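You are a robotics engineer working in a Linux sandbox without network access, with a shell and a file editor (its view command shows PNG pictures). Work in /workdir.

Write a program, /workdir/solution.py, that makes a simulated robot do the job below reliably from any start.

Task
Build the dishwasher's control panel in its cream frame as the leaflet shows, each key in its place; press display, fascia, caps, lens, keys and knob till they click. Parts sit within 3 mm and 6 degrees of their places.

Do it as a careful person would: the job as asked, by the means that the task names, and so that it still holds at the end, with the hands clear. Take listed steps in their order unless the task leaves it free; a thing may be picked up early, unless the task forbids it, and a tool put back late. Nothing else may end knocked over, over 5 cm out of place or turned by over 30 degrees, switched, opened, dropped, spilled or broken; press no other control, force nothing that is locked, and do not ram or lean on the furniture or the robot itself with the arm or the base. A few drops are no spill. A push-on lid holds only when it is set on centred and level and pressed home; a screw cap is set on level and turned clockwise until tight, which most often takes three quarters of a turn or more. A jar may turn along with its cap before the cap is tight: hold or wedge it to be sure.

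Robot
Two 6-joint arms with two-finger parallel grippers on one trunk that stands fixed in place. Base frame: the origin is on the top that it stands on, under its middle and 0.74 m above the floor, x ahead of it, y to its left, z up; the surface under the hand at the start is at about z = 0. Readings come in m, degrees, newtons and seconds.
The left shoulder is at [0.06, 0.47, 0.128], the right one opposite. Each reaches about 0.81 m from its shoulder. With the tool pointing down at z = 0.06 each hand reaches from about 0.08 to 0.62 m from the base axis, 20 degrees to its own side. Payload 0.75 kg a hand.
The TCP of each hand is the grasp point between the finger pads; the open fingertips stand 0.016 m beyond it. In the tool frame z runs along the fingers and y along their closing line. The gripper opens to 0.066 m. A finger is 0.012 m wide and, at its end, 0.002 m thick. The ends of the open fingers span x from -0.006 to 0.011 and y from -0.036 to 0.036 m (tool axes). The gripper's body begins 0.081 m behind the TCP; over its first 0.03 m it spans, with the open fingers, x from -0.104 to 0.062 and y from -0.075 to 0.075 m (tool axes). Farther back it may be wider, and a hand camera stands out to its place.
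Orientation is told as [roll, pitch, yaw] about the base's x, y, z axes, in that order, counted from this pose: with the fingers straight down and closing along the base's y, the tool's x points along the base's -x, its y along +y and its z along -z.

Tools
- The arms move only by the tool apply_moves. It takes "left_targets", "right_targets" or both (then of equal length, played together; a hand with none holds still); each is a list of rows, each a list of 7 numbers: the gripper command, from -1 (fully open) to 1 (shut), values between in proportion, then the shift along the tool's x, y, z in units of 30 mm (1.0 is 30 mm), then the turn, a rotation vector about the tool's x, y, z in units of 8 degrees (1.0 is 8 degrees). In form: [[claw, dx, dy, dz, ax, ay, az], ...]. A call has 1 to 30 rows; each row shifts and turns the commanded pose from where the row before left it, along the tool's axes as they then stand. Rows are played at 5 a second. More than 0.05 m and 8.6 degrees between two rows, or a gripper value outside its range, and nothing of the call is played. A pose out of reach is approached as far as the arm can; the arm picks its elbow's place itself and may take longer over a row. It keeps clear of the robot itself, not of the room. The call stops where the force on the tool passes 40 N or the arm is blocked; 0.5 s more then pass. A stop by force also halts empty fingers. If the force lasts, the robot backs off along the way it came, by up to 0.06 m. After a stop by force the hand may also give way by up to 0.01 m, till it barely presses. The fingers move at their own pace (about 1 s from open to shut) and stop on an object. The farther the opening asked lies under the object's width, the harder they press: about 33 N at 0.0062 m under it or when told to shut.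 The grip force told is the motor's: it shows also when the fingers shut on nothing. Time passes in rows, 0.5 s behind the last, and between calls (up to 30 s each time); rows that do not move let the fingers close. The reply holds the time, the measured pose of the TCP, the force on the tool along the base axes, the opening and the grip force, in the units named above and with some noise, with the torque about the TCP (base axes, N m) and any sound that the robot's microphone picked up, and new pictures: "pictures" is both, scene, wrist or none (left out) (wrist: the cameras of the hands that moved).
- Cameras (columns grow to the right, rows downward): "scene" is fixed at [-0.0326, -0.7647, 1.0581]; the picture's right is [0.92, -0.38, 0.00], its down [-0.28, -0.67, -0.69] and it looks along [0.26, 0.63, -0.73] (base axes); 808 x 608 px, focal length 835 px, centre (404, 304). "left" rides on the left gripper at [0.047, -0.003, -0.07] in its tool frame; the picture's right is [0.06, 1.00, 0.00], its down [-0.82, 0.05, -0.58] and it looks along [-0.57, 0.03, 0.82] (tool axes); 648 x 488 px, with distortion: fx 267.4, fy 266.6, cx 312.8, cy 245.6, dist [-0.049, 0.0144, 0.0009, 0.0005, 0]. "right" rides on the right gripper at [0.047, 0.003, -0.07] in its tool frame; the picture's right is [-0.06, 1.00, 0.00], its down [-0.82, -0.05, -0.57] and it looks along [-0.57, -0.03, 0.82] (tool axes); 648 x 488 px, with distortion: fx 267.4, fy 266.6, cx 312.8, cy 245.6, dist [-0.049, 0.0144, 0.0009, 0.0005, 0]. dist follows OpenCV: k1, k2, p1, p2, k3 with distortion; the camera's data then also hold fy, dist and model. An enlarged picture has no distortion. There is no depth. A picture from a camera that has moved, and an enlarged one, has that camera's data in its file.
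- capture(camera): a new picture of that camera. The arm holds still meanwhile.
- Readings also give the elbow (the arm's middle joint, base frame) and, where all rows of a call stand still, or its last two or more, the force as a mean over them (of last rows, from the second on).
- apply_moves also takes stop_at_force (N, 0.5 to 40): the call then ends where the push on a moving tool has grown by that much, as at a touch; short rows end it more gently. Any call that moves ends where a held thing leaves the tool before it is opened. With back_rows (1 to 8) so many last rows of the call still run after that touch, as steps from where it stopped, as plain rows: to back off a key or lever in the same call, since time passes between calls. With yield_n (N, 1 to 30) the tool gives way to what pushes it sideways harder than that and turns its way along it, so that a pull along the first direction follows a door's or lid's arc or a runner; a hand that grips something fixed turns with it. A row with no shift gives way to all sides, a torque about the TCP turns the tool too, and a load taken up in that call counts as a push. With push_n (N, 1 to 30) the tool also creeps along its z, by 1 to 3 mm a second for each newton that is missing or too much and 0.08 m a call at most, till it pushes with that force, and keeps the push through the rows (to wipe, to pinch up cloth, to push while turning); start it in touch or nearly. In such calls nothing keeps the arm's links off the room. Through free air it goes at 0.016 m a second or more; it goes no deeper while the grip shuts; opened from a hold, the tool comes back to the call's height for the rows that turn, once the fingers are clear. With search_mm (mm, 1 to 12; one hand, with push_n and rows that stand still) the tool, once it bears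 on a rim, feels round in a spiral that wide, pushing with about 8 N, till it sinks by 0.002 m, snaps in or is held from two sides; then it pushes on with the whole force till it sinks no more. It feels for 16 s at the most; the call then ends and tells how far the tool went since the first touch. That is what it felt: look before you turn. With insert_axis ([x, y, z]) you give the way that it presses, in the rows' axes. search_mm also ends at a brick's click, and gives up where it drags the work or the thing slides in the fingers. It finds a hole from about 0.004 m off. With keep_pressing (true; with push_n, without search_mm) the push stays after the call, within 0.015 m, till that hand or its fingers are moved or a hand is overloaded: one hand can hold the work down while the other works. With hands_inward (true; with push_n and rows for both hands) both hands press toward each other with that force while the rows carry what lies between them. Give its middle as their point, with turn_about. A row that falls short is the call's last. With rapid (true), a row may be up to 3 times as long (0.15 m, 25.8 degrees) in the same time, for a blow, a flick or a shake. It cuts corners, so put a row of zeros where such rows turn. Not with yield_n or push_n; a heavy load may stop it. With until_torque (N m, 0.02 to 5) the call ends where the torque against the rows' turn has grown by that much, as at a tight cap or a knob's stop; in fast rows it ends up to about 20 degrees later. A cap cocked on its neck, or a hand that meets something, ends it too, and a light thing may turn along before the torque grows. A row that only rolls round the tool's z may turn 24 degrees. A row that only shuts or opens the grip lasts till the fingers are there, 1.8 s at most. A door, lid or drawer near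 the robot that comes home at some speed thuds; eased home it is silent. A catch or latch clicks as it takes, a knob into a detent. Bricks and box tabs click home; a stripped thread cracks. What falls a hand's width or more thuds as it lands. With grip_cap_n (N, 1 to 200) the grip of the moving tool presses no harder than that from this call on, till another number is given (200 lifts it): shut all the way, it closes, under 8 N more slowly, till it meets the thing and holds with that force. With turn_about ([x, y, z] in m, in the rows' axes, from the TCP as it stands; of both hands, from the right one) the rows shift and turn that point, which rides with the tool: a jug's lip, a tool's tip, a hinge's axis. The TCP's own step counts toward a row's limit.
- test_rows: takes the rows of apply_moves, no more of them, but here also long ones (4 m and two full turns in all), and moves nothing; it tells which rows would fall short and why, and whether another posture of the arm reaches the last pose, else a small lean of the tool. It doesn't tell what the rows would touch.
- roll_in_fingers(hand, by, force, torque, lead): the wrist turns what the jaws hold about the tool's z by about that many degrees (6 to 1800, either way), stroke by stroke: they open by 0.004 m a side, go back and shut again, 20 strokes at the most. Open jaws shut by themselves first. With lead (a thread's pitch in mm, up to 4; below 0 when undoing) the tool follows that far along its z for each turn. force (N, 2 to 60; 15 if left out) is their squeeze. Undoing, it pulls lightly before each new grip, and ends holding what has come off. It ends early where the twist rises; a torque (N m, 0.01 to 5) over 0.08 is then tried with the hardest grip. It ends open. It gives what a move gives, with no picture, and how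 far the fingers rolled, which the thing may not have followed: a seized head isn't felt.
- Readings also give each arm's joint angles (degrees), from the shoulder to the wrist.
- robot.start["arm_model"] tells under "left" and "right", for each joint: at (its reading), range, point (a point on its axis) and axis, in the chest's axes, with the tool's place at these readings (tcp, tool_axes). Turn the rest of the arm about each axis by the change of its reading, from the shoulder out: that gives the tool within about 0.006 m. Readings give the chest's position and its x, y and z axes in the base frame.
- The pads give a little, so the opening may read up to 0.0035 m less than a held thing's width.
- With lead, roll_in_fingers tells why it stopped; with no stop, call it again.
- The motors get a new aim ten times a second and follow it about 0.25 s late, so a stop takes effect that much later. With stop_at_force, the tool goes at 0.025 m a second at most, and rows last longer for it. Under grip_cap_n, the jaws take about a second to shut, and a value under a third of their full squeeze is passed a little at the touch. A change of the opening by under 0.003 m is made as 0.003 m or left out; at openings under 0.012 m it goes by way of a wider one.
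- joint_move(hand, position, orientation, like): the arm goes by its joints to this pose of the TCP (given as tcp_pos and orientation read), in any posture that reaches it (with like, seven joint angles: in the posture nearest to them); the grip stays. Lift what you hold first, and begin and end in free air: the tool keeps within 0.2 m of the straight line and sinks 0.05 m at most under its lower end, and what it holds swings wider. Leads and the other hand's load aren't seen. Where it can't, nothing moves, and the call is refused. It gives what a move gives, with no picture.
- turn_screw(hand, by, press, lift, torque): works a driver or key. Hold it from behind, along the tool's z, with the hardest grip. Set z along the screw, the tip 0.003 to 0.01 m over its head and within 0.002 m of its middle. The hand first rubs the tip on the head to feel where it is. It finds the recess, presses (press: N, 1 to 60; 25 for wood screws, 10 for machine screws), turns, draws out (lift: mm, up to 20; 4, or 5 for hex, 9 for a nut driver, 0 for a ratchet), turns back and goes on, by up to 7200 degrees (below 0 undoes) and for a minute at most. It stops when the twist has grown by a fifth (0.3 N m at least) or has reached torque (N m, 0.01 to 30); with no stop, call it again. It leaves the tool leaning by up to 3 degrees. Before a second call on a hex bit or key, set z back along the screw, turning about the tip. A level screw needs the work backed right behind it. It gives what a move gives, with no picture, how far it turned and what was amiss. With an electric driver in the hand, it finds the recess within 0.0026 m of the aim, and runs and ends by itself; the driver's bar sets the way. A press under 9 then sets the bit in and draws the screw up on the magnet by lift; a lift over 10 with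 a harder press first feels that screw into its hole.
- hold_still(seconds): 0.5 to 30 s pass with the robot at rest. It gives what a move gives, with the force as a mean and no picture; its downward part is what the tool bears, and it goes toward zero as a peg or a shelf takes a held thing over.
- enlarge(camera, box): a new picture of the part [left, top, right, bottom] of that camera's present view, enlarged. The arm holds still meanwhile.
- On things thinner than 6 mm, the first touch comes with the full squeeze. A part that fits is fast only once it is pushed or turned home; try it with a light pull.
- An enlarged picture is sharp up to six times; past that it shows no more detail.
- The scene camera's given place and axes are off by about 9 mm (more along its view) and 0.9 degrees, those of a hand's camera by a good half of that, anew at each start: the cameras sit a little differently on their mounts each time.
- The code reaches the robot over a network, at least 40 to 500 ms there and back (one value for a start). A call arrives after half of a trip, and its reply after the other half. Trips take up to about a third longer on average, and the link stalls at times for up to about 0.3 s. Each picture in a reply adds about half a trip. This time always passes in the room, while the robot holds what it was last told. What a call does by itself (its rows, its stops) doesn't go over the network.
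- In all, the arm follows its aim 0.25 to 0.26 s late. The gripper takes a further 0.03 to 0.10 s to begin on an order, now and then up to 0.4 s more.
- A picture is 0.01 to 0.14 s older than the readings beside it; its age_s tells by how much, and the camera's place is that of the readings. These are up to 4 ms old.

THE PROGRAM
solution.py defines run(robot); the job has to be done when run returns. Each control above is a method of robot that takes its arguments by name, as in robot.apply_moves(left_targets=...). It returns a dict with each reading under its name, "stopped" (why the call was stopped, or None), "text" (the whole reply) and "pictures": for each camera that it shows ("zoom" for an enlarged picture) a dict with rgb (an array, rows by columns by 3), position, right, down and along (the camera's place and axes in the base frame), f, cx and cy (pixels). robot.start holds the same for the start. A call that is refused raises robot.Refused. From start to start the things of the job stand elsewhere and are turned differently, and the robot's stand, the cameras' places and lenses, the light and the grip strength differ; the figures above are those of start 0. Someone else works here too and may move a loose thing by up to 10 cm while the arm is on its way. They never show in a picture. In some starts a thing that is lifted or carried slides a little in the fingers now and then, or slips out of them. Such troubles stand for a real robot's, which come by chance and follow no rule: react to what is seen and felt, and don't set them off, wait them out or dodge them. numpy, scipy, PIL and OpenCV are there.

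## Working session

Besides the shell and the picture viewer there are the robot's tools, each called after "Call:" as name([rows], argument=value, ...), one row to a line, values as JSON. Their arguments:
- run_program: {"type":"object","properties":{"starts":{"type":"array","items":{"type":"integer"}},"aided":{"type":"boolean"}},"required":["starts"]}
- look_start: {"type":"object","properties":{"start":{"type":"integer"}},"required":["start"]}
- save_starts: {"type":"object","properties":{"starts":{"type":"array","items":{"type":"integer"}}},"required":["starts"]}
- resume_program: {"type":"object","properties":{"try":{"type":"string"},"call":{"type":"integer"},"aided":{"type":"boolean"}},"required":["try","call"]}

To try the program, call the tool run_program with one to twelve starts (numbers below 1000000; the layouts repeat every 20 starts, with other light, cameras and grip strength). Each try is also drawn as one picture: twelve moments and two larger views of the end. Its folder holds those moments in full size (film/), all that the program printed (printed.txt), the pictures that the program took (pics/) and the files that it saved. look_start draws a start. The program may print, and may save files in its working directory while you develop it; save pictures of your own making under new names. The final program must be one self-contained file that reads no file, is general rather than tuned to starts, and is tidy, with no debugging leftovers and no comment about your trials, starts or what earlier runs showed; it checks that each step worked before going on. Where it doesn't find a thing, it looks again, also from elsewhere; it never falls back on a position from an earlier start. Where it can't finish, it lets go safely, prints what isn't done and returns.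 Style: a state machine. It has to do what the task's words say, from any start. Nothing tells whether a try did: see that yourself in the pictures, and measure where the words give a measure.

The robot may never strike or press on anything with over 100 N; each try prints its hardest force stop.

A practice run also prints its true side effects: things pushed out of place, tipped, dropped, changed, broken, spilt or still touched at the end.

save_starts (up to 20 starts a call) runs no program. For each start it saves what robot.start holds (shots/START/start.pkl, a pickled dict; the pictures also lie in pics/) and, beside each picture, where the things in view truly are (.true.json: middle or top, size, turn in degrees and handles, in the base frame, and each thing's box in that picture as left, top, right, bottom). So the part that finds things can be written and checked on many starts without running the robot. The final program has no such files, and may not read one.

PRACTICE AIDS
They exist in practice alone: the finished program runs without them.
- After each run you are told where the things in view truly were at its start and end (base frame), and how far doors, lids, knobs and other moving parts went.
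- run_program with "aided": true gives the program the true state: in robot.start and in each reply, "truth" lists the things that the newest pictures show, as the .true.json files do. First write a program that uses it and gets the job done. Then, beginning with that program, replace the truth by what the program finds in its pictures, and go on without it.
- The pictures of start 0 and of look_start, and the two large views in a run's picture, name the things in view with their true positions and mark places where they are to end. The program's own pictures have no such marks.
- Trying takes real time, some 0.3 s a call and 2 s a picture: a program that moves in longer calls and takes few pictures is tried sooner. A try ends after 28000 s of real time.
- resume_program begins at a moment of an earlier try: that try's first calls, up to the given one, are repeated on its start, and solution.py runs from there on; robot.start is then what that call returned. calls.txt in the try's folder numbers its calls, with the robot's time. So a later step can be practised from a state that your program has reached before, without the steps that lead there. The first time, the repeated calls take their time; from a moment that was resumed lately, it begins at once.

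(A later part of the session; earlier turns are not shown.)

```bash
cd /workdir && cat src/i_job.py
```

```text
# ---------------------------------------------------------------- the job


@dataclass(frozen=True, eq=False)
class Step:
    name: str
    kind: Kind
    seat: np.ndarray    # in the frame's axes


FACE = 16.5 + FASCIA_TOP    # the height of the panel's face
STEPS = [Step('circuit board', BOARD, shifted(0, 0, 8)),
         Step('light guide', GUIDE, shifted(-75, 13, 9.5)),
         Step('display', DISPLAY, shifted(18, 2, 9.5)),
         Step('fascia', FASCIA, shifted(0, 0, FACE - FASCIA_TOP)),
         Step('left end cap', CAP, shifted(-150, 0, 15)),
         Step('right end cap', CAP, shifted(150, 0, 15)),
         Step('lens', LENS, shifted(18, 2, 25)),
         Step('On/Off key', POWER_KEY, shifted(KEY_PLACES[0], KEY_ROW, 25)),
         Step('Half key', OPTION_KEY, shifted(KEY_PLACES[1], KEY_ROW, 25)),
         Step('Dry key', OPTION_KEY, shifted(KEY_PLACES[2], KEY_ROW, 25)),
         Step('Delay key', OPTION_KEY, shifted(KEY_PLACES[3], KEY_ROW, 25)),
         Step('Start key', START_KEY, shifted(KEY_PLACES[4], KEY_ROW, 25)),
         Step('dial ring', RING, shifted(SHAFT, 0, FACE)),
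         Step('knob', KNOB, shifted(SHAFT, 0, 39))]
PATIENCE = 8    # how often one step may go wrong
LANE = 64       # parts pass along the frame this far from its middle
HOLD_DOUBT = np.diag(np.square([0.8, 0.3, 0.6, 0.6, 0.5, 0.5]))
SLIDE_DOUBT = np.diag(np.square([6, 0.6, 3, 1, 4, 0.7]))


@dataclass(frozen=True, eq=False)
class Grip:
    """A way to hold a part, in the part's axes."""
    spot: tuple         # the middle between the fingertips
    width: float        # of the part there
    room: float         # beside each finger before they shut
    turn: np.ndarray    # of the hand

    @property
    def pose(self):
        return shifted(*self.spot) @ shifted(z=5 * abs(self.turn[2, 0])) @ self.turn

    def fingers(self):
        """Points in the space that the fingers need."""
        points = [(x, side * (self.width / 2 + y), -z) for x in (-5, 5) for side in (-1, 1) for z in (0, 5, 10, 20)
                  for y in np.linspace(1, self.room + 1.2 + 0.47 * z, 6)]
        return carry(self.pose, points)


def holds_for(kind):
    """Where to hold a part, its width there and the room for the fingers; the best first."""
    length, width, _ = kind.face
    aside = min(length / 5, 12) if kind.period else 0
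    holds = [((0, 0, kind.tips), width, 8), ((0, 0, kind.tips), width, 4)]
    if kind is BOARD:
        return holds + [((6, 2, 2.3), 27.1, 5)]     # by the display's socket
    return holds + [((x, 0, kind.tips + rise), width, room)
                    for rise, room in ((0, 3), (2.5, 4), (2.5, 2)) for x in (aside, -aside, 0)]


class Job:
    """The state machine: each state is a method that returns the name of the next."""

    def __init__(self, robot):
        self.start = robot.start
        self.arms = [Arm(robot, 'left'), Arm(robot, 'right')]
        self.arm = self.arms[0]     # the one at work; the other is parked
        self.bench = None
        self.todo = list(STEPS)
        self.troubles = 0           # in the present step
        self.fumbles = 0            # grips that have failed in it
        self.lying = None           # the part's pose, where it was last known to be
        self.astray = False         # whether it may lie other than flat on the mat
        self.eye = None             # from where it was seen there
        self.grip = None
        self.relay = False          # whether it must be set down on its way
        self.held = None            # its pose in the fingers
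        self.held_doubt = None
        self.left = False           # whether it was left at its seat and may still be there
        self.pressed = False        # whether it has been pressed there

    def run(self):
        state = 'survey'
        while state != 'end':
            try:
                state = getattr(self, state)()
            except Trouble as trouble:
                print(f'{self.todo[0].name if self.todo else "parking"}: {trouble}')
                self.troubles += 1
                if state in ('give_up', 'park'):
                    state = 'park' if self.troubles < PATIENCE + 4 else 'end'
                elif self.troubles > PATIENCE:
                    state = 'give_up'
                else:
                    state = 'survey' if state == 'survey' else trouble.remedy
        print('Not done: ' + ', '.join(step.name for step in self.todo) if self.todo else 'The panel is built.')

    @property
    def kind(self):
        return self.todo[0].kind

    @property
    def seat(self):
        return self.bench.frame @ self.todo[0].seat

    def use(self, arm):
        if arm is not self.arm:
            self.arm.park()
            self.arm = arm
            if self.bench:
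                self.bench.doubt = FRAME_DOUBT
        return arm

    # ---- the survey

    def survey(self):
        """Finds the frame, calibrates both arms on it and looks over the mat."""
        self.bench = Bench(self.find_frame())
        for arm in sorted(self.arms, key=lambda arm: arm is self.arm):
            arm.park()
        pins = sum(self.calibrate(arm) for arm in self.arms[::-1])
        self.bench.frame = self.bench.site @ turned('z', 0 if pins >= 0 else 180)
        self.troubles = 0
        return 'find'

    def first_looks(self):
        if not self.troubles:
            yield from (arm.placed(self.start['pictures'][arm.side]) for arm in self.arms)
        for arm in self.arms:
            arm.park()
        for x, y in (280, 100), (280, -100), (400, 100), (400, -100), (200, 250), (200, -250):
            yield self.use(self.arms[y < 0]).look_from(hand(x, y, 220 - 10 * self.troubles, 0))

    def find_frame(self):
        for picture in self.first_looks():
            for _, guess in sightings(picture, FRAME)[:2]:
                fit = fit_frame(picture, guess)
                if fit and fit.count > 400:
                    return planar(*fit.pose[:2, 3], MAT_HEIGHT, wrap(yaw_of(fit.pose) + 90, 180) - 90)
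        raise Trouble('the frame is nowhere to be seen')

    def calibrate(self, arm):
        site, side = self.bench.site, self.bench.side_of(arm)
        calibration, inward = Calibration(self.use(arm), site), 90 + 90 * side
        overviews = [(60, 20, 140, 90, -8), (20, 40, 170, 90, -8), (100, 50, 150, 90, -12)]
        details = [(150, 10, 60, 90, -10), (90, 0, 90, inward, 0), (10, 0, 70, inward, 10),
                   (60, 0, 100, 90 - 80 * side, -10), (30, 20, 55, 90, 0), (110, 20, 120, 90, 0),
                   (80, 0, 70, inward, 5)]
        for views, enough in (overviews, 1), (details, 6):
            for along, *view in views:
                if len(calibration.views) < enough:
                    calibration.add(arm.look_from(site @ hand(side * along, *view)))
        if len(calibration.views) < 4 or calibration.tips is None:
            raise Trouble(f'the {arm.side} camera cannot make out the frame and the fingers')
        self.look_round(arm)
        return calibration.pins

    def look_round(self, arm):
        bench, heading = self.bench, 90 + 20 * ((self.troubles + 1) % 3 - 1)
        for along, across in (60, 20), (60, 150), (280, 150), (280, 20):
            view = bench.site @ hand(bench.side_of(arm) * along, across, 180, heading)
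            bench.lookouts.append(self.use(arm).look_from(view))

    # ---- finding the part

    def find(self):
        place = self.bench.spot(self.kind, self.seat)
        if place is None:
            remedy = 'search' if self.lying is None or self.troubles % 2 else 'look_near'
            raise Trouble('the part is not in sight', remedy)
        self.lying, self.astray = self.facing_like_seat(place), False
        return 'approach'

    def search(self):
        """Looks over the whole mat anew."""
        self.bench.lookouts, self.bench.ruled_out = [], []
        for arm in sorted(self.arms, key=lambda arm: arm is not self.arm):
            self.look_round(arm)
        return 'find'

    def look_near(self):
        """Looks from two sides at the place where the part was last known to be."""
        bench, kind = self.bench, self.kind
        nearest = min(self.arms, key=lambda arm: np.linalg.norm(arm.shoulder - self.lying[:3, 3]))
        arm = self.use(self.arm if self.left else nearest)
        around = at_height(levelled(self.lying), MAT_HEIGHT)
        pictures = []
        for heading in 90 + 90 * bench.side_of(arm), 90 - 15 * bench.side_of(arm) * (self.troubles % 3):
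            above = planar(*around[:3, 3], yaw_of(bench.site) + heading) @ hand(-20, 0, 150, 0)
            bench.lookouts.append(arm.look_from(above))
            pictures.append(arm.enlarge(kind.corners(shifted(z=15) @ around, 55)))
        bench.see_frame(bench.lookouts[-1], [(kind.shape, self.seat)] * self.left)
        holes = [bench.frame @ step.seat for step in self.todo if step.kind.face == kind.face]
        pose = bench.hunt(pictures, kind, around, holes)
        if self.left and (pose is None or (self.sits(pose, 4) and not self.pressed)):
            return 'press' if kind.press else 'feel'
        if pose is None:
            return 'find'
        self.lying, self.astray = pose, True
        self.left &= apart(pose, self.seat) < 25
        return 'approach'

    def facing_like_seat(self, pose):
        turn = wrap(yaw_of(pose) - yaw_of(self.seat), 180) if self.kind.period else 0
        return planar(*pose[:3, 3], yaw_of(self.seat) + turn)

    # ---- picking it up

    def stances(self, *places):
        """Arms, with turns of the hand in the part's axes, that can hold it at all places; the most natural first."""
        spare = (180,) if self.kind.period else (180, 45, -45, 90, -90)
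        for swing, lean in itertools.product((0,) + spare, (0, 10, 20, -15)):
            for arm in sorted(self.arms, key=lambda arm: np.linalg.norm(arm.shoulder - places[0][:3, 3])):
                inward = 180 * (carry(inverse(self.bench.frame), arm.shoulder)[0] > 0)
                turn = hand(0, 0, 0, inward + swing, lean)
                if all(arm.reaches(shifted(z=lift) @ place @ turn) for place in places for lift in (5, 55)):
                    yield arm, turn

    def choose_grip(self):
        """Picks an arm and a grip, if possible for the whole way; after a fumble, another grip."""
        holds = holds_for(self.kind)
        holds = holds[self.fumbles % len(holds):] + holds
        ways = (False, self.seat), (True, self.middle_place())
        for slack, (self.relay, goal) in itertools.product((0, 2, 5), ways):
            for (arm, turn), hold in itertools.product(self.stances(self.lying, goal), holds):
                self.grip = Grip(*hold, turn)
                if self.bench.has_room(carry(shifted(z=slack) @ self.lying, self.grip.fingers())).all():
                    return arm
        raise Trouble('the fingers cannot get at the part', 'look_near')

    def in_lane(self, along):
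        return rigid(self.seat[:3, :3], carry(self.bench.site, (along, LANE, 0)))

    def middle_place(self):
        middle = np.mean([arm.shoulder for arm in self.arms], axis=0)
        return self.in_lane(carry(inverse(self.bench.site), middle)[0])

    def over_part(self, height):
        """The pose for the grip, raised till the fingertips are that far over the part."""
        return self.lying @ shifted(z=self.kind.face[2] - self.kind.tips + height) @ self.grip.pose

    def approach(self):
        """Goes over the part and sees exactly how it lies."""
        arm, kind, bench = self.use(self.choose_grip()), self.kind, self.bench
        arm.travel(self.over_part(24), self.grip.width + 2 * self.grip.room)
        picture = arm.enlarge(kind.corners(self.lying, 15))
        step = 170 / kind.face[0]
        yaws = ticks(90 if kind.face[0] < 30 and not self.astray else 14, step) if kind.period else [0]
        yaws = np.r_[yaws, yaws + 180] if kind.period == 360 else yaws
        groups = [self.lying @ turned('z', yaw) @ grid_of((max(9, min(kind.face[0] / 5, 18)), 9), 0.8) for yaw in yaws]
        doubt = (2, 2, 2, 3, 3, 3) if self.astray else (3, 3, 1.5, 0.4, 0.4, 3)
        fit = best_fit(picture, kind.shape, groups, doubt, [(bench.built, bench.frame)] * self.astray)
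        inside, around = colour_shares(picture, kind, fit.pose)
        if fit.share < 0.68 or inside < 0.3 or (around > 0.4 and not self.astray):
            bench.ruled_out.append(self.lying)
            raise Trouble('the part is not where it was seen', 'look_near')
        askew = abs(wrap(yaw_of(inverse(self.lying) @ fit.pose))) > 25
        self.lying = fit.pose if self.astray else levelled(fit.pose)
        self.eye = picture.pose[:3, 3]
        return 'approach' if askew else 'grasp'

    def grasp(self):
        arm, kind, grip = self.arm, self.kind, self.grip
        self.fumbles += 1
        arm.settle(self.over_part(6), min(grip.room / 3, 2), 1.0, 3.0)
        if kind.face[0] < 100 and not self.astray:
            self.feel_mat()
        goal = self.lying @ grip.pose
        arm.move(goal, pace=8)
        arm.settle(goal, across=1.8, turn=1.0, height=0.8, tries=4)
        if (arm.pose - goal)[2, 3] > 3.5:
            raise Trouble('something is in the way of the fingers')
        arm.grip(0)
        if not self.holds():
            raise Trouble('the fingers did not get hold of it')
        self.fumbles, self.left = self.fumbles - 1, False
        twist = twist_of(grip.pose @ inverse(arm.pose) @ self.lying)
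        self.held = inverse(grip.pose) @ pose_of(twist * (1, 0, 1, 1, 1, 0))
        self.bench.forget(kind, self.lying)
        return 'set_down' if self.relay else 'bring'

    def feel_mat(self):
        """Touches the mat on both sides of the part, which tells its height better than the camera does."""
        arm, touch = self.arm, self.lying @ shifted(z=-self.grip.spot[2]) @ self.grip.pose
        arm.move(shifted(z=-3.5) @ touch, pace=6, touching=True)
        if (arm.pose - touch)[2, 3] > 1 and arm.force[2] < 5:
            arm.push(shifted(z=-3.5) @ touch, [5, 7, 7])
        rise = (arm.pose - touch)[2, 3]
        if rise > 4.5:
            raise Trouble('something is in the way of the fingers')
        ray = self.eye - carry(self.lying, (0, 0, self.kind.face[2]))
        self.lying = shifted(*ray * min(rise, 3) / ray[2]) @ self.lying

    def holds(self):
        return -4.5 < self.arm.opening - self.grip.width < 2.5

    def check_hold(self):
        if not self.holds():
            raise Trouble('it slipped out of the fingers')

    # ---- carrying it

    def carry_to(self, place):
        start = levelled(self.arm.pose @ self.held)
        height = max(self.bench.top_along(self.kind, start, place) + 16 - min(self.grip.spot[2], 0), start[2, 3])
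        self.arm.move(*[at_height(pose, height) @ inverse(self.held) for pose in (start, place)], pace=25)
        self.check_hold()

    def let_go(self):
        arm = self.arm
        self.lying = arm.pose @ self.held
        arm.grip(self.grip.width + 5)
        self.held = None
        arm.move(shifted(z=self.kind.face[2] - self.kind.tips + 12) @ arm.pose, pace=12)

    def set_down(self):
        """Puts the part on a free place of the mat, from where a hand can take it to its seat."""
        arm, pose = self.arm, inverse(self.held)
        places = (place for place in self.bench.free_places(self.kind, self.middle_place())
                  if arm.reaches(place @ pose, 30) and any(self.stances(place, self.seat)))
        place = next(places, None)
        if place is None:
            place = at_height(levelled(self.lying), MAT_HEIGHT)
        self.carry_to(place)
        arm.move(shifted(z=-2.5) @ place @ pose, pace=8, touching=True)
        self.let_go()
        self.lying, self.astray = at_height(levelled(self.lying), MAT_HEIGHT), False
        return 'approach'

    def bring(self):
        """Carries the part alongside the frame, looks at both, and only then takes it over its seat."""
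        along, side = carry(inverse(self.bench.site), self.seat[:3, 3])[0], self.bench.side_of(self.arm)
        halts = [self.in_lane(along + side * back) for back in range(0, 120, 10)]
        self.carry_to(next((halt for halt in halts if self.arm.reaches(shifted(z=50) @ halt @ inverse(self.held))),
                           halts[-1]))
        self.held_doubt = HOLD_DOUBT * (6 if self.troubles else 1)
        if not self.measure(over_mat=True):
            raise Trouble('the frame cannot be made out')
        self.carry_to(self.seat)
        return 'align'

    def pictures_of(self, pose):
        """A wide picture, and one that is enlarged as far as the part allows."""
        wide = self.arm.capture()
        return wide, wide if self.kind.face[0] > 90 else self.arm.enlarge(self.kind.corners(pose, 12))

    def slid_fit(self, picture, guess):
        """The best fit of a part that may have slid between the fingers."""
        shape, pitches = self.kind.shape, ticks(15, min(3, 150 / self.kind.face[0]))
        groups = [guess @ turned('y', pitch) @ grid_of((15, 0, 6), 0.6) for pitch in pitches]
        fits = [Fit([picture], shape, guess, SLIDE_DOUBT, picture.reaches(2), start=start)
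                for start in likely_poses([picture], shape, groups)[:11]]
        return max(fits, key=lambda fit: fit.merit - 0.02 * fit.strain)

    def measure(self, over_mat=False):
        """Sees anew how the part sits in the fingers, and the frame; tells whether that was seen too."""
        arm, kind = self.arm, self.kind
        guess = arm.pose @ self.held
        wide, close = self.pictures_of(guess)
        part = Fit([close], kind.shape, guess, self.held_doubt, close.reaches(1.5))
        if part.merit < 0.85 or part.strain > 4 or over_mat:
            slid = self.slid_fit(close, guess)
            if slid.merit > part.merit + (0.08 if part.strain < 4 else -0.05):
                moved = np.linalg.norm(kind.corners(slid.pose) - kind.corners(guess), axis=1).max() > 1.5
                if moved and not over_mat and self.troubles < 3:   # the panel's edges are easily taken for the part's
                    raise Trouble('it may have slid in the fingers', 'bring')
                part = slid if over_mat or part.share < 0.6 else part
        if part.share < 0.6:
            raise Trouble('the part cannot be made out in the fingers')
        self.held = inverse(arm.pose) @ part.pose
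        self.held_doubt = part.covariance + np.diag(np.square([0.3, 0.1, 0.2, 0.2, 0.2, 0.2]))
        return self.bench.see_frame(wide, [(kind.shape, part.pose)])

    # ---- fitting it

    def over_seat(self, height):
        """The hand's pose for the part over its seat, a little toward the shoulder: it strays outward as it sinks."""
        inward = 0.3 * unit((self.arm.shoulder - self.seat[:3, 3])[:2])
        return shifted(*inward) @ self.seat @ shifted(z=height) @ inverse(self.held)

    def height(self):
        """How far the held part is over its seat."""
        return (inverse(self.seat) @ self.arm.pose @ self.held)[2, 3]

    def align(self):
        arm, kind = self.arm, self.kind
        clear = kind.entry + kind.brim
        self.measure()
        arm.move(self.over_seat(clear + 4), pace=10)
        self.measure()
        arm.settle(self.over_seat(clear + 2.5), 0.6, math.degrees(0.8 / kind.face[0]) + 0.03, 1.2, tries=8)
        self.check_hold()
        if self.height() > clear + 7:
            raise Trouble('it stands on something')
        return 'insert'

    def insert(self):
        """Lowers the part; where it stands on a rim, rubs it round till it sinks."""
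        arm, kind = self.arm, self.kind
        lowest = max(kind.entry - kind.tips, 1.3) if kind.press else 0
        for radius in 0, 2.5, 4.5:
            if radius:
                arm.rub(self.over_seat(self.height() - 1), radius, 5)
            if not arm.clicked:
                arm.move(self.over_seat(0), pace=3, touching=True)
            self.check_hold()
            if arm.clicked or self.height() < (kind.entry + lowest) / 2:
                self.let_go()
                return 'check'
        raise Trouble('it did not go in')

    def check(self):
        """Looks whether the part sits in its place."""
        arm, kind, bench = self.arm, self.kind, self.bench
        if arm.clicked:
            return 'advance'
        self.left, self.pressed = True, False
        arm.claw = -1.0
        arm.move(self.seat @ shifted(z=kind.face[2] + 30) @ self.grip.turn)
        wide, close = self.pictures_of(self.seat)
        seen = bench.see_frame(wide, [(kind.shape, self.seat)])
        fit = Fit([close], kind.shape, self.seat, (0.8, 0.8, 3, 1, 1.5, 0.7), close.reaches(3),
                  [(bench.built, bench.frame)])
        if fit.share < 0.6 or not self.sits(fit.pose, 2.5 if seen else 4):
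            raise Trouble('it does not seem to sit in its place', 'look_near')
        return 'press' if kind.press else 'feel'

    def sits(self, pose, leeway):
        """Whether a pose, as a camera sees it, may be the seat."""
        miss = inverse(self.seat) @ pose
        turn = wrap(yaw_of(miss), self.kind.period) if self.kind.period else 0
        straight = max(tilt_of(miss), abs(turn)) < max(4.5, 250 / max(self.kind.face))
        return straight and np.hypot(*miss[:2, 3]) < leeway and -3.5 < miss[2, 3] < 5.5

    def touch(self, along, across):
        """Sets the shut fingers on the part; gives their pose if it were home, and how much higher they are."""
        arm, turn = self.arm, self.grip.turn
        lower_edge = 5 * np.sign(round(turn[2, 0], 2))
        spot = self.seat @ shifted(along, across, self.kind.face[2]) @ turn @ shifted(x=lower_edge)
        self.pressed = True
        arm.claw = 1.0
        arm.move(shifted(z=14) @ spot)
        arm.settle(shifted(z=8) @ spot, across=1.5, turn=2, height=3)
        arm.move(spot, pace=5, touching=True)
        for force in 8, 12, 16, 20:
            arm.push(spot, [force - 2, force, force])
            height = (arm.pose - spot)[2, 3]
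            if arm.force[2] > 5.5 or -0.5 < height < 1.2:
                break
        if not -2.5 < height < 6:
            self.left = False
            raise Trouble('the fingers do not feel it in its place', 'look_near')
        return spot, height

    def feel(self):
        """Feels whether a part that does not click is down; where it is not, rubs on it."""
        arm = self.arm
        for radius in 2.5, 4.5, 0:
            down = True
            for place in self.kind.spots:
                spot, height = self.touch(*place)
                down &= height < 2.1
                if height >= 2.1 and radius:
                    arm.rub(shifted(z=height) @ spot, radius, 6)
                arm.move(shifted(z=18) @ spot, pace=12)
            if down:
                return 'advance'
        raise Trouble('it is not down in its place', 'look_near')

    def press(self):
        """Presses on the part, harder and harder, till it clicks."""
        arm, kind = self.arm, self.kind
        spot, _ = self.touch(*kind.spots[0])
        for force in np.arange(kind.press, 54, 6):
            if arm.clicked or arm.push(spot, force - np.array([6, 4, 2, 0, 0])):
                break
        arm.move(spot, shifted(z=20) @ spot, pace=20)
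        if not arm.clicked:
            raise Trouble('it did not click', 'look_near')
        return 'advance'

    def advance(self):
        step = self.todo.pop(0)
        self.bench.built.include(step.kind.shape, step.seat)
        self.bench.ruled_out = []
        self.troubles = self.fumbles = 0
        self.lying, self.left, self.arm.clicked = None, False, False
        return 'find' if self.todo else 'park'

    # ---- when things go wrong

    def recover(self):
        arm = self.arm
        if self.held is not None and arm.clicked:
            self.let_go()
        if arm.clicked:
            return 'advance'
        if self.held is not None and self.holds():
            return 'set_down' if self.relay or self.troubles % 2 == 0 else 'bring'
        dropped, self.held = self.held, None
        arm.release()
        if dropped is not None:
            self.lying = arm.pose @ dropped
            if apart(self.lying, self.seat) < 25:
                arm.travel(at_height(self.seat @ self.grip.turn, TRAVEL))
                return 'check'
        return 'find' if self.lying is None else 'look_near'

    def give_up(self):
        if self.held is not None and self.holds():
            self.set_down()
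        return 'park'

    def park(self):
        self.arm.release()
        self.arm.park()
        return 'end'


def run(robot):
    Job(robot).run()
```

```bash
cd /workdir && cat src/e_arm.py src/g_finding.py && cat t33.py mk.py
```

```text
# ---------------------------------------------------------------- an arm

TIPS = shifted(3.6, 0, 16.0)    # the middle of the fingertips, from the TCP
WIDE_OPEN = 66.0
MAT_HEIGHT = 22.0
TRAVEL = MAT_HEIGHT + 72        # the height at which empty fingertips clear everything
ROW_UNITS = np.array([30, 30, 30, 8, 8, 8])
STIFFNESS = np.array([80, 270, 250, 55, 90, 30])    # of the joints, in N m a radian


class Trouble(Exception):
    """Something has not worked; the remedy is the state to go on with."""

    def __init__(self, reason, remedy='recover'):
        super().__init__(reason)
        self.remedy = remedy


def hand(x, y, z, heading, lean=0.0):
    """Fingertips that point down, leaning toward the heading; the camera is behind them."""
    return planar(x, y, z, heading) @ turned('y', -lean) @ DOWN


def claw_for(opening):
    return float(np.clip(1 - 2 * opening / WIDE_OPEN, -1, 1))


class Arm:
    """An arm with its camera. Its poses are those of the fingertips, with the readings' errors taken out."""

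    def __init__(self, robot, side):
        self.robot, self.side = robot, side
        start = robot.start
        chest = rigid(np.array(start['chest axes']).T, 1000 * np.array(start['chest position']))
        self.chain = Chain(start['arm_model'][side], chest)
        self.angles = self.chain.home
        self._read(start)
        self.aim = self.told        # the commanded pose, less the arm's droop
        self.claw = -1.0
        self.friction = np.array([0.08, 0.62, 0.3, 0.08, 0.06, 0.05])    # how far each joint trails its aim
        self.heading = np.zeros(6)  # which way each joint went last
        self.clicked = False
        data = start['pictures'][side]
        self.lens = data['f'], np.array([data['cx'], data['cy']]), np.array(data['rgb'].shape[1::-1])
        self.shoulder = self.chain.points[1]
        self.told_mount = inverse(self.told) @ Picture(start['pictures'][side]).pose
        self.set_errors(np.zeros(15))

    def set_errors(self, errors):
        """Takes the errors of the arm's foot (4 values), its joints (5) and the camera's mount (6)."""
        self.errors = errors
        self.foot = planar(*errors[:4])
        self.offsets = np.r_[0, errors[4:9]]
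        self.mount = inverse(TIPS) @ self.told_mount @ pose_of(errors[9:])

    def pose_at(self, angles):
        return self.foot @ self.chain.pose(angles + self.offsets) @ TIPS

    @property
    def pose(self):
        return self.pose_at(self.angles)

    def angles_for(self, pose, near=None):
        """The joint readings that put the fingertips at a pose; None where it is out of reach."""
        goal = inverse(self.foot) @ pose @ inverse(TIPS)
        if near is None:
            near = self.chain.home.copy()
            home, slopes = self.chain.pose_and_slopes(near)
            near[5] += yaw_of(inverse(home) @ goal) * (slopes[3:, 5] @ home[:3, 2])
        angles = self.chain.solve(goal, near)
        if angles is None:
            return None
        angles = angles - self.offsets
        angles[5] = wrap(angles[5])
        low, high = self.chain.limits.T
        return angles if ((angles > low + 2) & (angles < high - 2)).all() else None

    def reaches(self, pose, bend=40):
        """Whether a pose can be had with the elbow still well bent."""
        angles = self.angles_for(pose)
        return angles is not None and angles[2] > bend

    def drawn_in(self, pose):
        """A pose to look from, moved toward the shoulder till it is within reach."""
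        for _ in range(40):
            if self.reaches(pose):
                break
            pose = shifted(*10 * unit((self.shoulder - pose[:3, 3])[:2])) @ pose
        return pose

    # ---- calls

    def _read(self, reply):
        turn = Rotation.from_euler('xyz', reply[self.side + '_orientation'], degrees=True).as_matrix()
        self.told = rigid(turn, 1000 * np.array(reply[self.side + '_tcp_pos'])) @ DOWN
        listed = np.array(reply[self.side + '_joint angles'])[JOINTS]
        angles = self.chain.solve(self.told, listed)
        self.angles = listed if angles is None else angles
        self.opening = 1000 * reply[self.side + '_opening']
        self.force = np.array(reply[self.side + '_force'])
        self.stopped = reply['stopped']

    def _call(self, control, **arguments):
        try:
            reply = getattr(self.robot, control)(**arguments)
        except self.robot.Refused as refusal:
            self.aim = self.told
            raise Trouble(f'a call was refused ({refusal})') from None
        self.clicked |= bool(re.search('heard:.*(snap|click)', reply['text']))
        return reply

    def play(self, aims):
        """Commands the TCP through poses; tells whether it was stopped on the way."""
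        rows = []
        for aim in aims:
            twist = twist_of(inverse(self.aim) @ aim)
            count = int(max(np.linalg.norm(twist[:3]) / 49, np.linalg.norm(twist[3:]) / 8.5)) + 1
            part = pose_of(twist / count)
            for step in [part] * (count - 1) + [inverse(np.linalg.matrix_power(part, count - 1)) @ pose_of(twist)]:
                rows.append([self.claw] + (twist_of(step) / ROW_UNITS).tolist())
            self.aim = aim
        for first in range(0, len(rows), 30):
            self._read(self._call('apply_moves', **{self.side + '_targets': rows[first:first + 30]}))
            if self.stopped:
                self.aim = self.told
                return True
        return False

    # ---- moves

    def _way(self, start, angles, goal, pace):
        """Joint angles along a straight way."""
        end = self.angles_for(goal)
        if end is None:
            raise Trouble(f'the {self.side} hand cannot reach {np.round(goal[:3, 3])}')
        shift = goal[:3, 3] - start[:3, 3]
        swing = np.linalg.norm(self.chain.pose_and_slopes(angles)[1][3:] @ (end - angles))
        count = int(max(np.linalg.norm(shift) / pace, swing / 7.5)) + 1
        way = []
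        for share in np.arange(1, count) / count:
            near = angles + share * (end - angles)
            between = self.angles_for(rigid(self.pose_at(near)[:3, :3], start[:3, 3] + share * shift), near)
            way.append(near if between is None else between)
        return way + [end]

    def _led(self, way):
        """Aims that lead each joint along a way by its friction, and leave them slack at the end."""
        aims, self.heading = [], np.zeros(6)
        for before, angles in zip(way, way[1:] + way[-1:]):
            self.heading = np.where(np.abs(angles - before) > 0.03, np.sign(angles - before), self.heading)
            aims.append(angles + self.heading * self.friction)
        return aims + way[-1:]

    def _bend(self, angles):
        """How far each joint's aim must lie beyond it for the fingertips to push down with a newton."""
        pose, slopes = self.chain.pose_and_slopes(angles)
        rise = slopes[2] + np.cross(np.radians(slopes[3:].T), (pose @ TIPS - pose)[:3, 3])[:, 2]
        return -np.degrees(np.degrees(rise) / 1000 / STIFFNESS)

    def move(self, *goals, pace=40.0, touching=False):
        """Goes straight from pose to pose. In free air, it then notes how far the arm droops."""
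        start, way = self.pose, [self.angles]
        for goal in goals:
            way += self._way(start, way[-1], goal, pace)
            way.append(way[-1])
            start = goal
        if self.play([self.chain.pose(angles) for angles in self._led(way)]):
            raise Trouble(self.stopped.split(';')[0])
        if touching:
            return
        x, y, z = (self.told - self.aim)[:3, 3]
        if math.hypot(x, y, max(z, 0)) > 22:
            self.play([self.told])
            raise Trouble('something is in the way of the hand')
        self.aim = self.told

    def travel(self, goal, opening=WIDE_OPEN):
        """Takes the empty hand to a pose by a way that clears everything; the fingers move only up there."""
        for margin in 10, 16, 16:
            if self.pose[2, 3] < TRAVEL - margin:
                self.move(self.drawn_in(at_height(self.pose, TRAVEL)))
        self.claw = claw_for(opening)
        above = [self.drawn_in(at_height(goal, TRAVEL))] if goal[2, 3] < TRAVEL - 3 else []
        self.move(*above, goal)

    def look_from(self, pose):
        self.travel(self.drawn_in(pose))
        return self.capture()

    def park(self):
        x, y, _ = self.shoulder
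        self.travel(hand(x + 240, y, 200, 0))

    def settle(self, goal, across=0.6, turn=0.3, height=1.5, tries=6):
        """Repeats a small move in free air till the readings are close; learns the friction meanwhile."""
        borne, angles, short = self.force[2], self.angles_for(goal), 0
        for _ in range(tries):
            miss = twist_of(inverse(rigid(None, goal[:3, 3])) @ self.pose @ inverse(rigid(goal[:3, :3])))
            close = np.hypot(*miss[:2]) < across and abs(miss[2]) < height and abs(miss[5]) < turn
            if close or self.force[2] > borne + 8 or short > 12:
                break
            before = self.heading
            self.move(goal)
            short += (self.pose - goal)[2, 3]
            overshoot = (self.angles - angles) * self.heading * (before * self.heading < 0)
            self.friction = np.maximum(self.friction - np.clip(0.05 * overshoot, -0.02, 0.02), 0)

    def push(self, pose, forces):
        """Bears straight down at a pose with one force after the other; tells whether it was stopped."""
        angles = self.angles_for(pose, self.angles)
        if angles is None:
            raise Trouble(f'the {self.side} hand cannot reach the place to press')
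        return self.play([self.chain.pose(angles + force * self._bend(angles)) for force in forces])

    def rub(self, pose, radius, force):
        """Bears down lightly and circles round a pose, wider and then narrower again."""
        turns = np.linspace(0, 1, 25)[1:]
        circle = radius * np.minimum(2.5 * turns, 1) * np.minimum(6 - 6 * turns, 1) * np.exp(6j * np.pi * turns)
        way = [self.angles_for(shifted(c.real, c.imag) @ pose, self.angles) for c in circle]
        way = [self.angles] + [angles for angles in way if angles is not None]
        if self.play([self.chain.pose(angles + force * self._bend(self.angles)) for angles in self._led(way)]):
            raise Trouble(self.stopped.split(';')[0])

    def grip(self, opening):
        """Stops pushing on anything, and sets the fingers."""
        if np.abs(self.told - self.aim).max() > 0.5:
            self.play([self.told])
        self.claw = claw_for(opening)
        self.play([self.aim] * 2)

    def release(self):
        """Lets go of whatever the fingers may have shut on."""
        if self.claw == 1 and self.opening > 2:
            self.grip(self.opening + 5)

    # ---- pictures

    def placed(self, data):
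        picture = Picture(data)
        picture.pose = self.pose @ self.mount
        view = inverse(self.mount)
        for side in (-1, 1):
            picture.blank(clip_ahead(carry(view, finger_shadow(self.opening, side))))
        return picture

    def capture(self):
        return self.placed(self._call('capture', camera=self.side)['pictures'][self.side])

    def enlarge(self, points):
        """An enlarged picture of the region round some points."""
        focal, centre, size = self.lens
        ahead = carry(inverse(self.pose @ self.mount), points)
        pixels = centre + focal * ahead[:, :2] / np.maximum(ahead[:, 2:], 10)
        low, high = np.clip([pixels.min(0), pixels.max(0)], 0, size)
        half = size / 2 * np.clip(((high - low) / size).max(), 0.25, 1)
        middle = np.clip((low + high) / 2, half, size - half)
        box = np.r_[middle - half, middle + half].astype(int).tolist()
        return self.placed(self._call('enlarge', camera=self.side, box=box)['pictures']['zoom'])


def clip_ahead(polygon, near=5.0):
    """The part of a polygon that lies in front of the camera."""
    kept = []
    for a, b in zip(np.roll(polygon, 1, 0), polygon):
        if (a[2] > near) != (b[2] > near):
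            kept.append(a + (b - a) * (near - a[2]) / (b[2] - a[2]))
        if b[2] > near:
            kept.append(b)
    return np.array(kept)


# ---------------------------------------------------------------- finding things on the blue mat

CELL = 2.0      # of the view from above


def mat_colour(picture):
    """The mat is the bluest large surface, whatever the light; glaring parts of it do not count."""
    rgb = picture.rgb[picture.free > 0][::7]
    rgb = rgb[(rgb[:, 2] > np.maximum(0.85 * rgb[:, 1], 50)) & (rgb[:, 2] < 250)]
    if len(rgb) < 100:
        return np.array([110.0, 140.0, 165.0])
    blueness = np.log((rgb[:, 2] + 8) / (rgb[:, 0] + 8))
    return np.median(rgb[blueness > np.percentile(blueness, 92) - 0.1], axis=0)


def colour_classes(rgb, mat):
    """Sorts colours by how they differ from the mat's, which takes out the light and the camera's cast."""
    ratio = np.log((rgb + 8) / (mat + 8))
    red, green, light = ratio[..., 0] - ratio[..., 2], ratio[..., 1] - ratio[..., 2], ratio.mean(-1)
    classes = {'blue': (red < 0.22) & (green < 0.22),
               'green': (green > red + 0.1) & (green > 0.3),
               'red': red > green + 0.75,
               'amber': (green > 0.55) & (red > green - 0.1) & (red < green + 0.75)}
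    classes['grey'] = ~np.any(list(classes.values()), axis=0)
    classes['light'] = classes['grey'] & (light > -0.25)
    classes['dim'] = (classes['grey'] & ~classes['light']) | classes['amber']
    return classes


def colours_at(picture, points):
    """The colour classes at a grid of points, and which of these the picture shows."""
    ahead = carry(inverse(picture.pose), points)
    pixels = picture.project(ahead)
    shown = picture.shows(pixels, 8) & (ahead[..., 2] > 20)
    return colour_classes(picture.colours(pixels), mat_colour(picture)), shown


def flat_grid(half_length, half_width, step, z=0.0):
    return np.stack(np.meshgrid(ticks(half_length, step), ticks(half_width, step), z), -1)[:, :, 0]


def colour_shares(picture, kind, pose):
    """How much of a part's face has its colour, and how much of a band around it."""
    length, width, height = kind.face
    points = flat_grid(length / 2 + 8, width / 2 + 8, 1.0, height)
    classes, shown = colours_at(picture, carry(pose, points))
    depths = kind.depths(points[..., 0], points[..., 1])
    zones = shown & (depths > 1), shown & (depths < -3) & (depths > -8)
    return [(classes[kind.colour] & zone).sum() / max(zone.sum(), 1) for zone in zones]


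class TopView:
    """What a picture shows steeply enough, as seen from straight above, for things at one height."""

    def __init__(self, picture, height):
        eye = picture.pose[:3, 3]
        reach = 1.3 * (eye[2] - height)
        self.points = flat_grid(reach, reach, CELL, height) + (*eye[:2], 0)
        self.classes, self.known = colours_at(picture, self.points)
        self.known &= np.linalg.norm((self.points - eye)[..., :2], axis=2) < reach
        blue = cv2.erode((self.classes['blue'] & self.known).astype(np.uint8), np.ones((3, 3)))
        self.on_mat = np.zeros_like(blue)
        if blue.any():
            cv2.fillConvexPoly(self.on_mat, cv2.convexHull(cv2.findNonZero(blue)), 1)

    def share(self, cells, stencil):
        """For each place, the share of the stencil's known cells that are among the given ones."""
        known = cv2.filter2D(self.known.astype(np.float32), -1, stencil, borderType=cv2.BORDER_CONSTANT)
        found = cv2.filter2D((cells & self.known).astype(np.float32), -1, stencil, borderType=cv2.BORDER_CONSTANT)
        return found / np.maximum(known, 1), known / stencil.sum()


def stencil(kind, yaw, margin):
    """The cells of a kind's face, grown by a margin."""
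    half = math.hypot(*kind.face[:2]) / 2 + 16
    points = carry(turned('z', -yaw), flat_grid(half, half, CELL))
    return np.clip((kind.depths(points[..., 0], points[..., 1]) + margin) / CELL + 0.5, 0, 1).astype(np.float32)


def sightings(picture, kind, barred=None):
    """Places where a patch of the kind's colour and size lies, the likeliest first, with their merits."""
    view = TopView(picture, MAT_HEIGHT + kind.rest + kind.face[2])
    coloured = view.classes[kind.colour]
    if barred is not None:
        view.known &= ~barred(view.points)
    yaws = np.arange(0, 180, 5 if kind.face[0] > 90 else 10) if kind.period else [0]
    merits = []
    for yaw in yaws:
        inside, seen = view.share(coloured, stencil(kind, yaw, -0.5))
        around, framed = view.share(coloured, stencil(kind, yaw, 8) - stencil(kind, yaw, 2))
        merits.append((inside - around) * np.clip(seen / 0.85, 0, 1) * (0.8 + 0.2 * framed) * view.on_mat)
    merit, turn = np.max(merits, axis=0), np.argmax(merits, axis=0)
    found = []
    while merit.max() > 0.35 and len(found) < 4:
        cell = np.unravel_index(merit.argmax(), merit.shape)
        x, y, _ = view.points[cell]
        found.append((float(merit[cell]), planar(x, y, MAT_HEIGHT + kind.rest, yaws[turn[cell]])))
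        merit[np.linalg.norm(view.points[..., :2] - (x, y), axis=2) < 0.4 * max(kind.face[:2]) + 8] = 0
    return found
# replays hunts, lists the convincing fits and the fit from the truth
from ld import *
import _built as S, time
fs=[f for a in sys.argv[2:] for f in sorted(glob.glob(f'runs/{a}*/hunt*.pkl' if '/' not in a else f'runs/{a}.pkl'))]
part=int(sys.argv[1])
for f in (fs if part<0 else fs[part::2]):
    d=pickle.load(open(f,'rb')); B=Bench(d['frame']); k=d['step']; kind=STEPS[k].kind
    for st in STEPS[:k]: B.built.include(st.kind.shape,st.seat)
    holes=[B.frame@s.seat for s in STEPS[k:] if s.kind.face==kind.face]
    L=[]; fi=S.Fit.__init__
    def spy(s,pics,*a,**kw): fi(s,pics,*a,**kw); s.pics=pics; L.append(s)
    S.Fit.__init__=spy; t0=time.time(); r=B.hunt([up(p) for p in d['pics']],kind,d['around'],holes); S.Fit.__init__=fi
    ar=carry(inverse(B.frame),d['around'][:3,3])
    T=[(carry(inverse(d['tf']),1000*np.array(t['centre'])),t['yaw']-yaw_of(d['tf']),t['tilt']) for t in d['truth'] or []]
    T=min(T,key=lambda t:np.linalg.norm(t[0][:2]-ar[:2])) if T else None
    c=lambda r:carry(inverse(B.frame)@r,(0,0,kind.face[2]/2))
    s='None'
    if r is not None:
        q=[q for q in L if q.pose is r][0]; s='%s y%.0f t%.0f n%d s%.2f m%.2f c%.2f/%.2f'%(np.round(c(r)),yaw_of(inverse(B.frame)@r),tilt_of(r),q.count,q.share,q.merit,*colour_shares(q.pics[0],kind,r))
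    there=T is not None and np.abs(T[0][:2]-ar[:2]).max()<62
    v='miss ' if r is None and there else 'none ' if r is None else 'ok   ' if T is not None and np.hypot(*(c(r)-T[0])[:2])<(12 if kind is BOARD else 5) else 'FALSE'
    print(v,f[5:-4].replace('start','').replace('hunt',''),kind.name[:7],'true',T and '%s y%.0f t%.0f'%(np.round(T[0]),T[1],T[2]),'now',s,'%.0fs'%(time.time()-t0),flush=True)
import sys,glob,base64,re
# mk.py [upto] [statefile]   |   mk.py final
code=''.join(open(f).read() for f in sorted(glob.glob('/workdir/src/*.py')))
a=sys.argv[1:]
if a[:1]!=['final']:
    job=code[code.index('class Job'):]; states=sorted(set(re.findall(r"'(\w+)'",job)+['recover'])&set(re.findall(r'    def (\w+)\(self\)',job)))
    import os; code+='\nDROPS=%s\nDROPAT=%s\nBAD=%s\n'%(os.environ.get('DROPS','()'),os.environ.get('DROPAT','(1,2,2)'),os.environ.get('BAD','{}'))
    code+=f"\nSTATES={states}\nUPTO={int(a[0]) if a else 99}\n"
    code+="RESUME=%r\nFIRST=%r\n"%((base64.b64encode(open(a[1],'rb').read()).decode(),a[1][:-4].split('_')[-1]) if len(a)>1 else ('',''))
    code+=open('/workdir/dbg.py').read(); print(states)
open('/workdir/solution.py','w').write(code)
```

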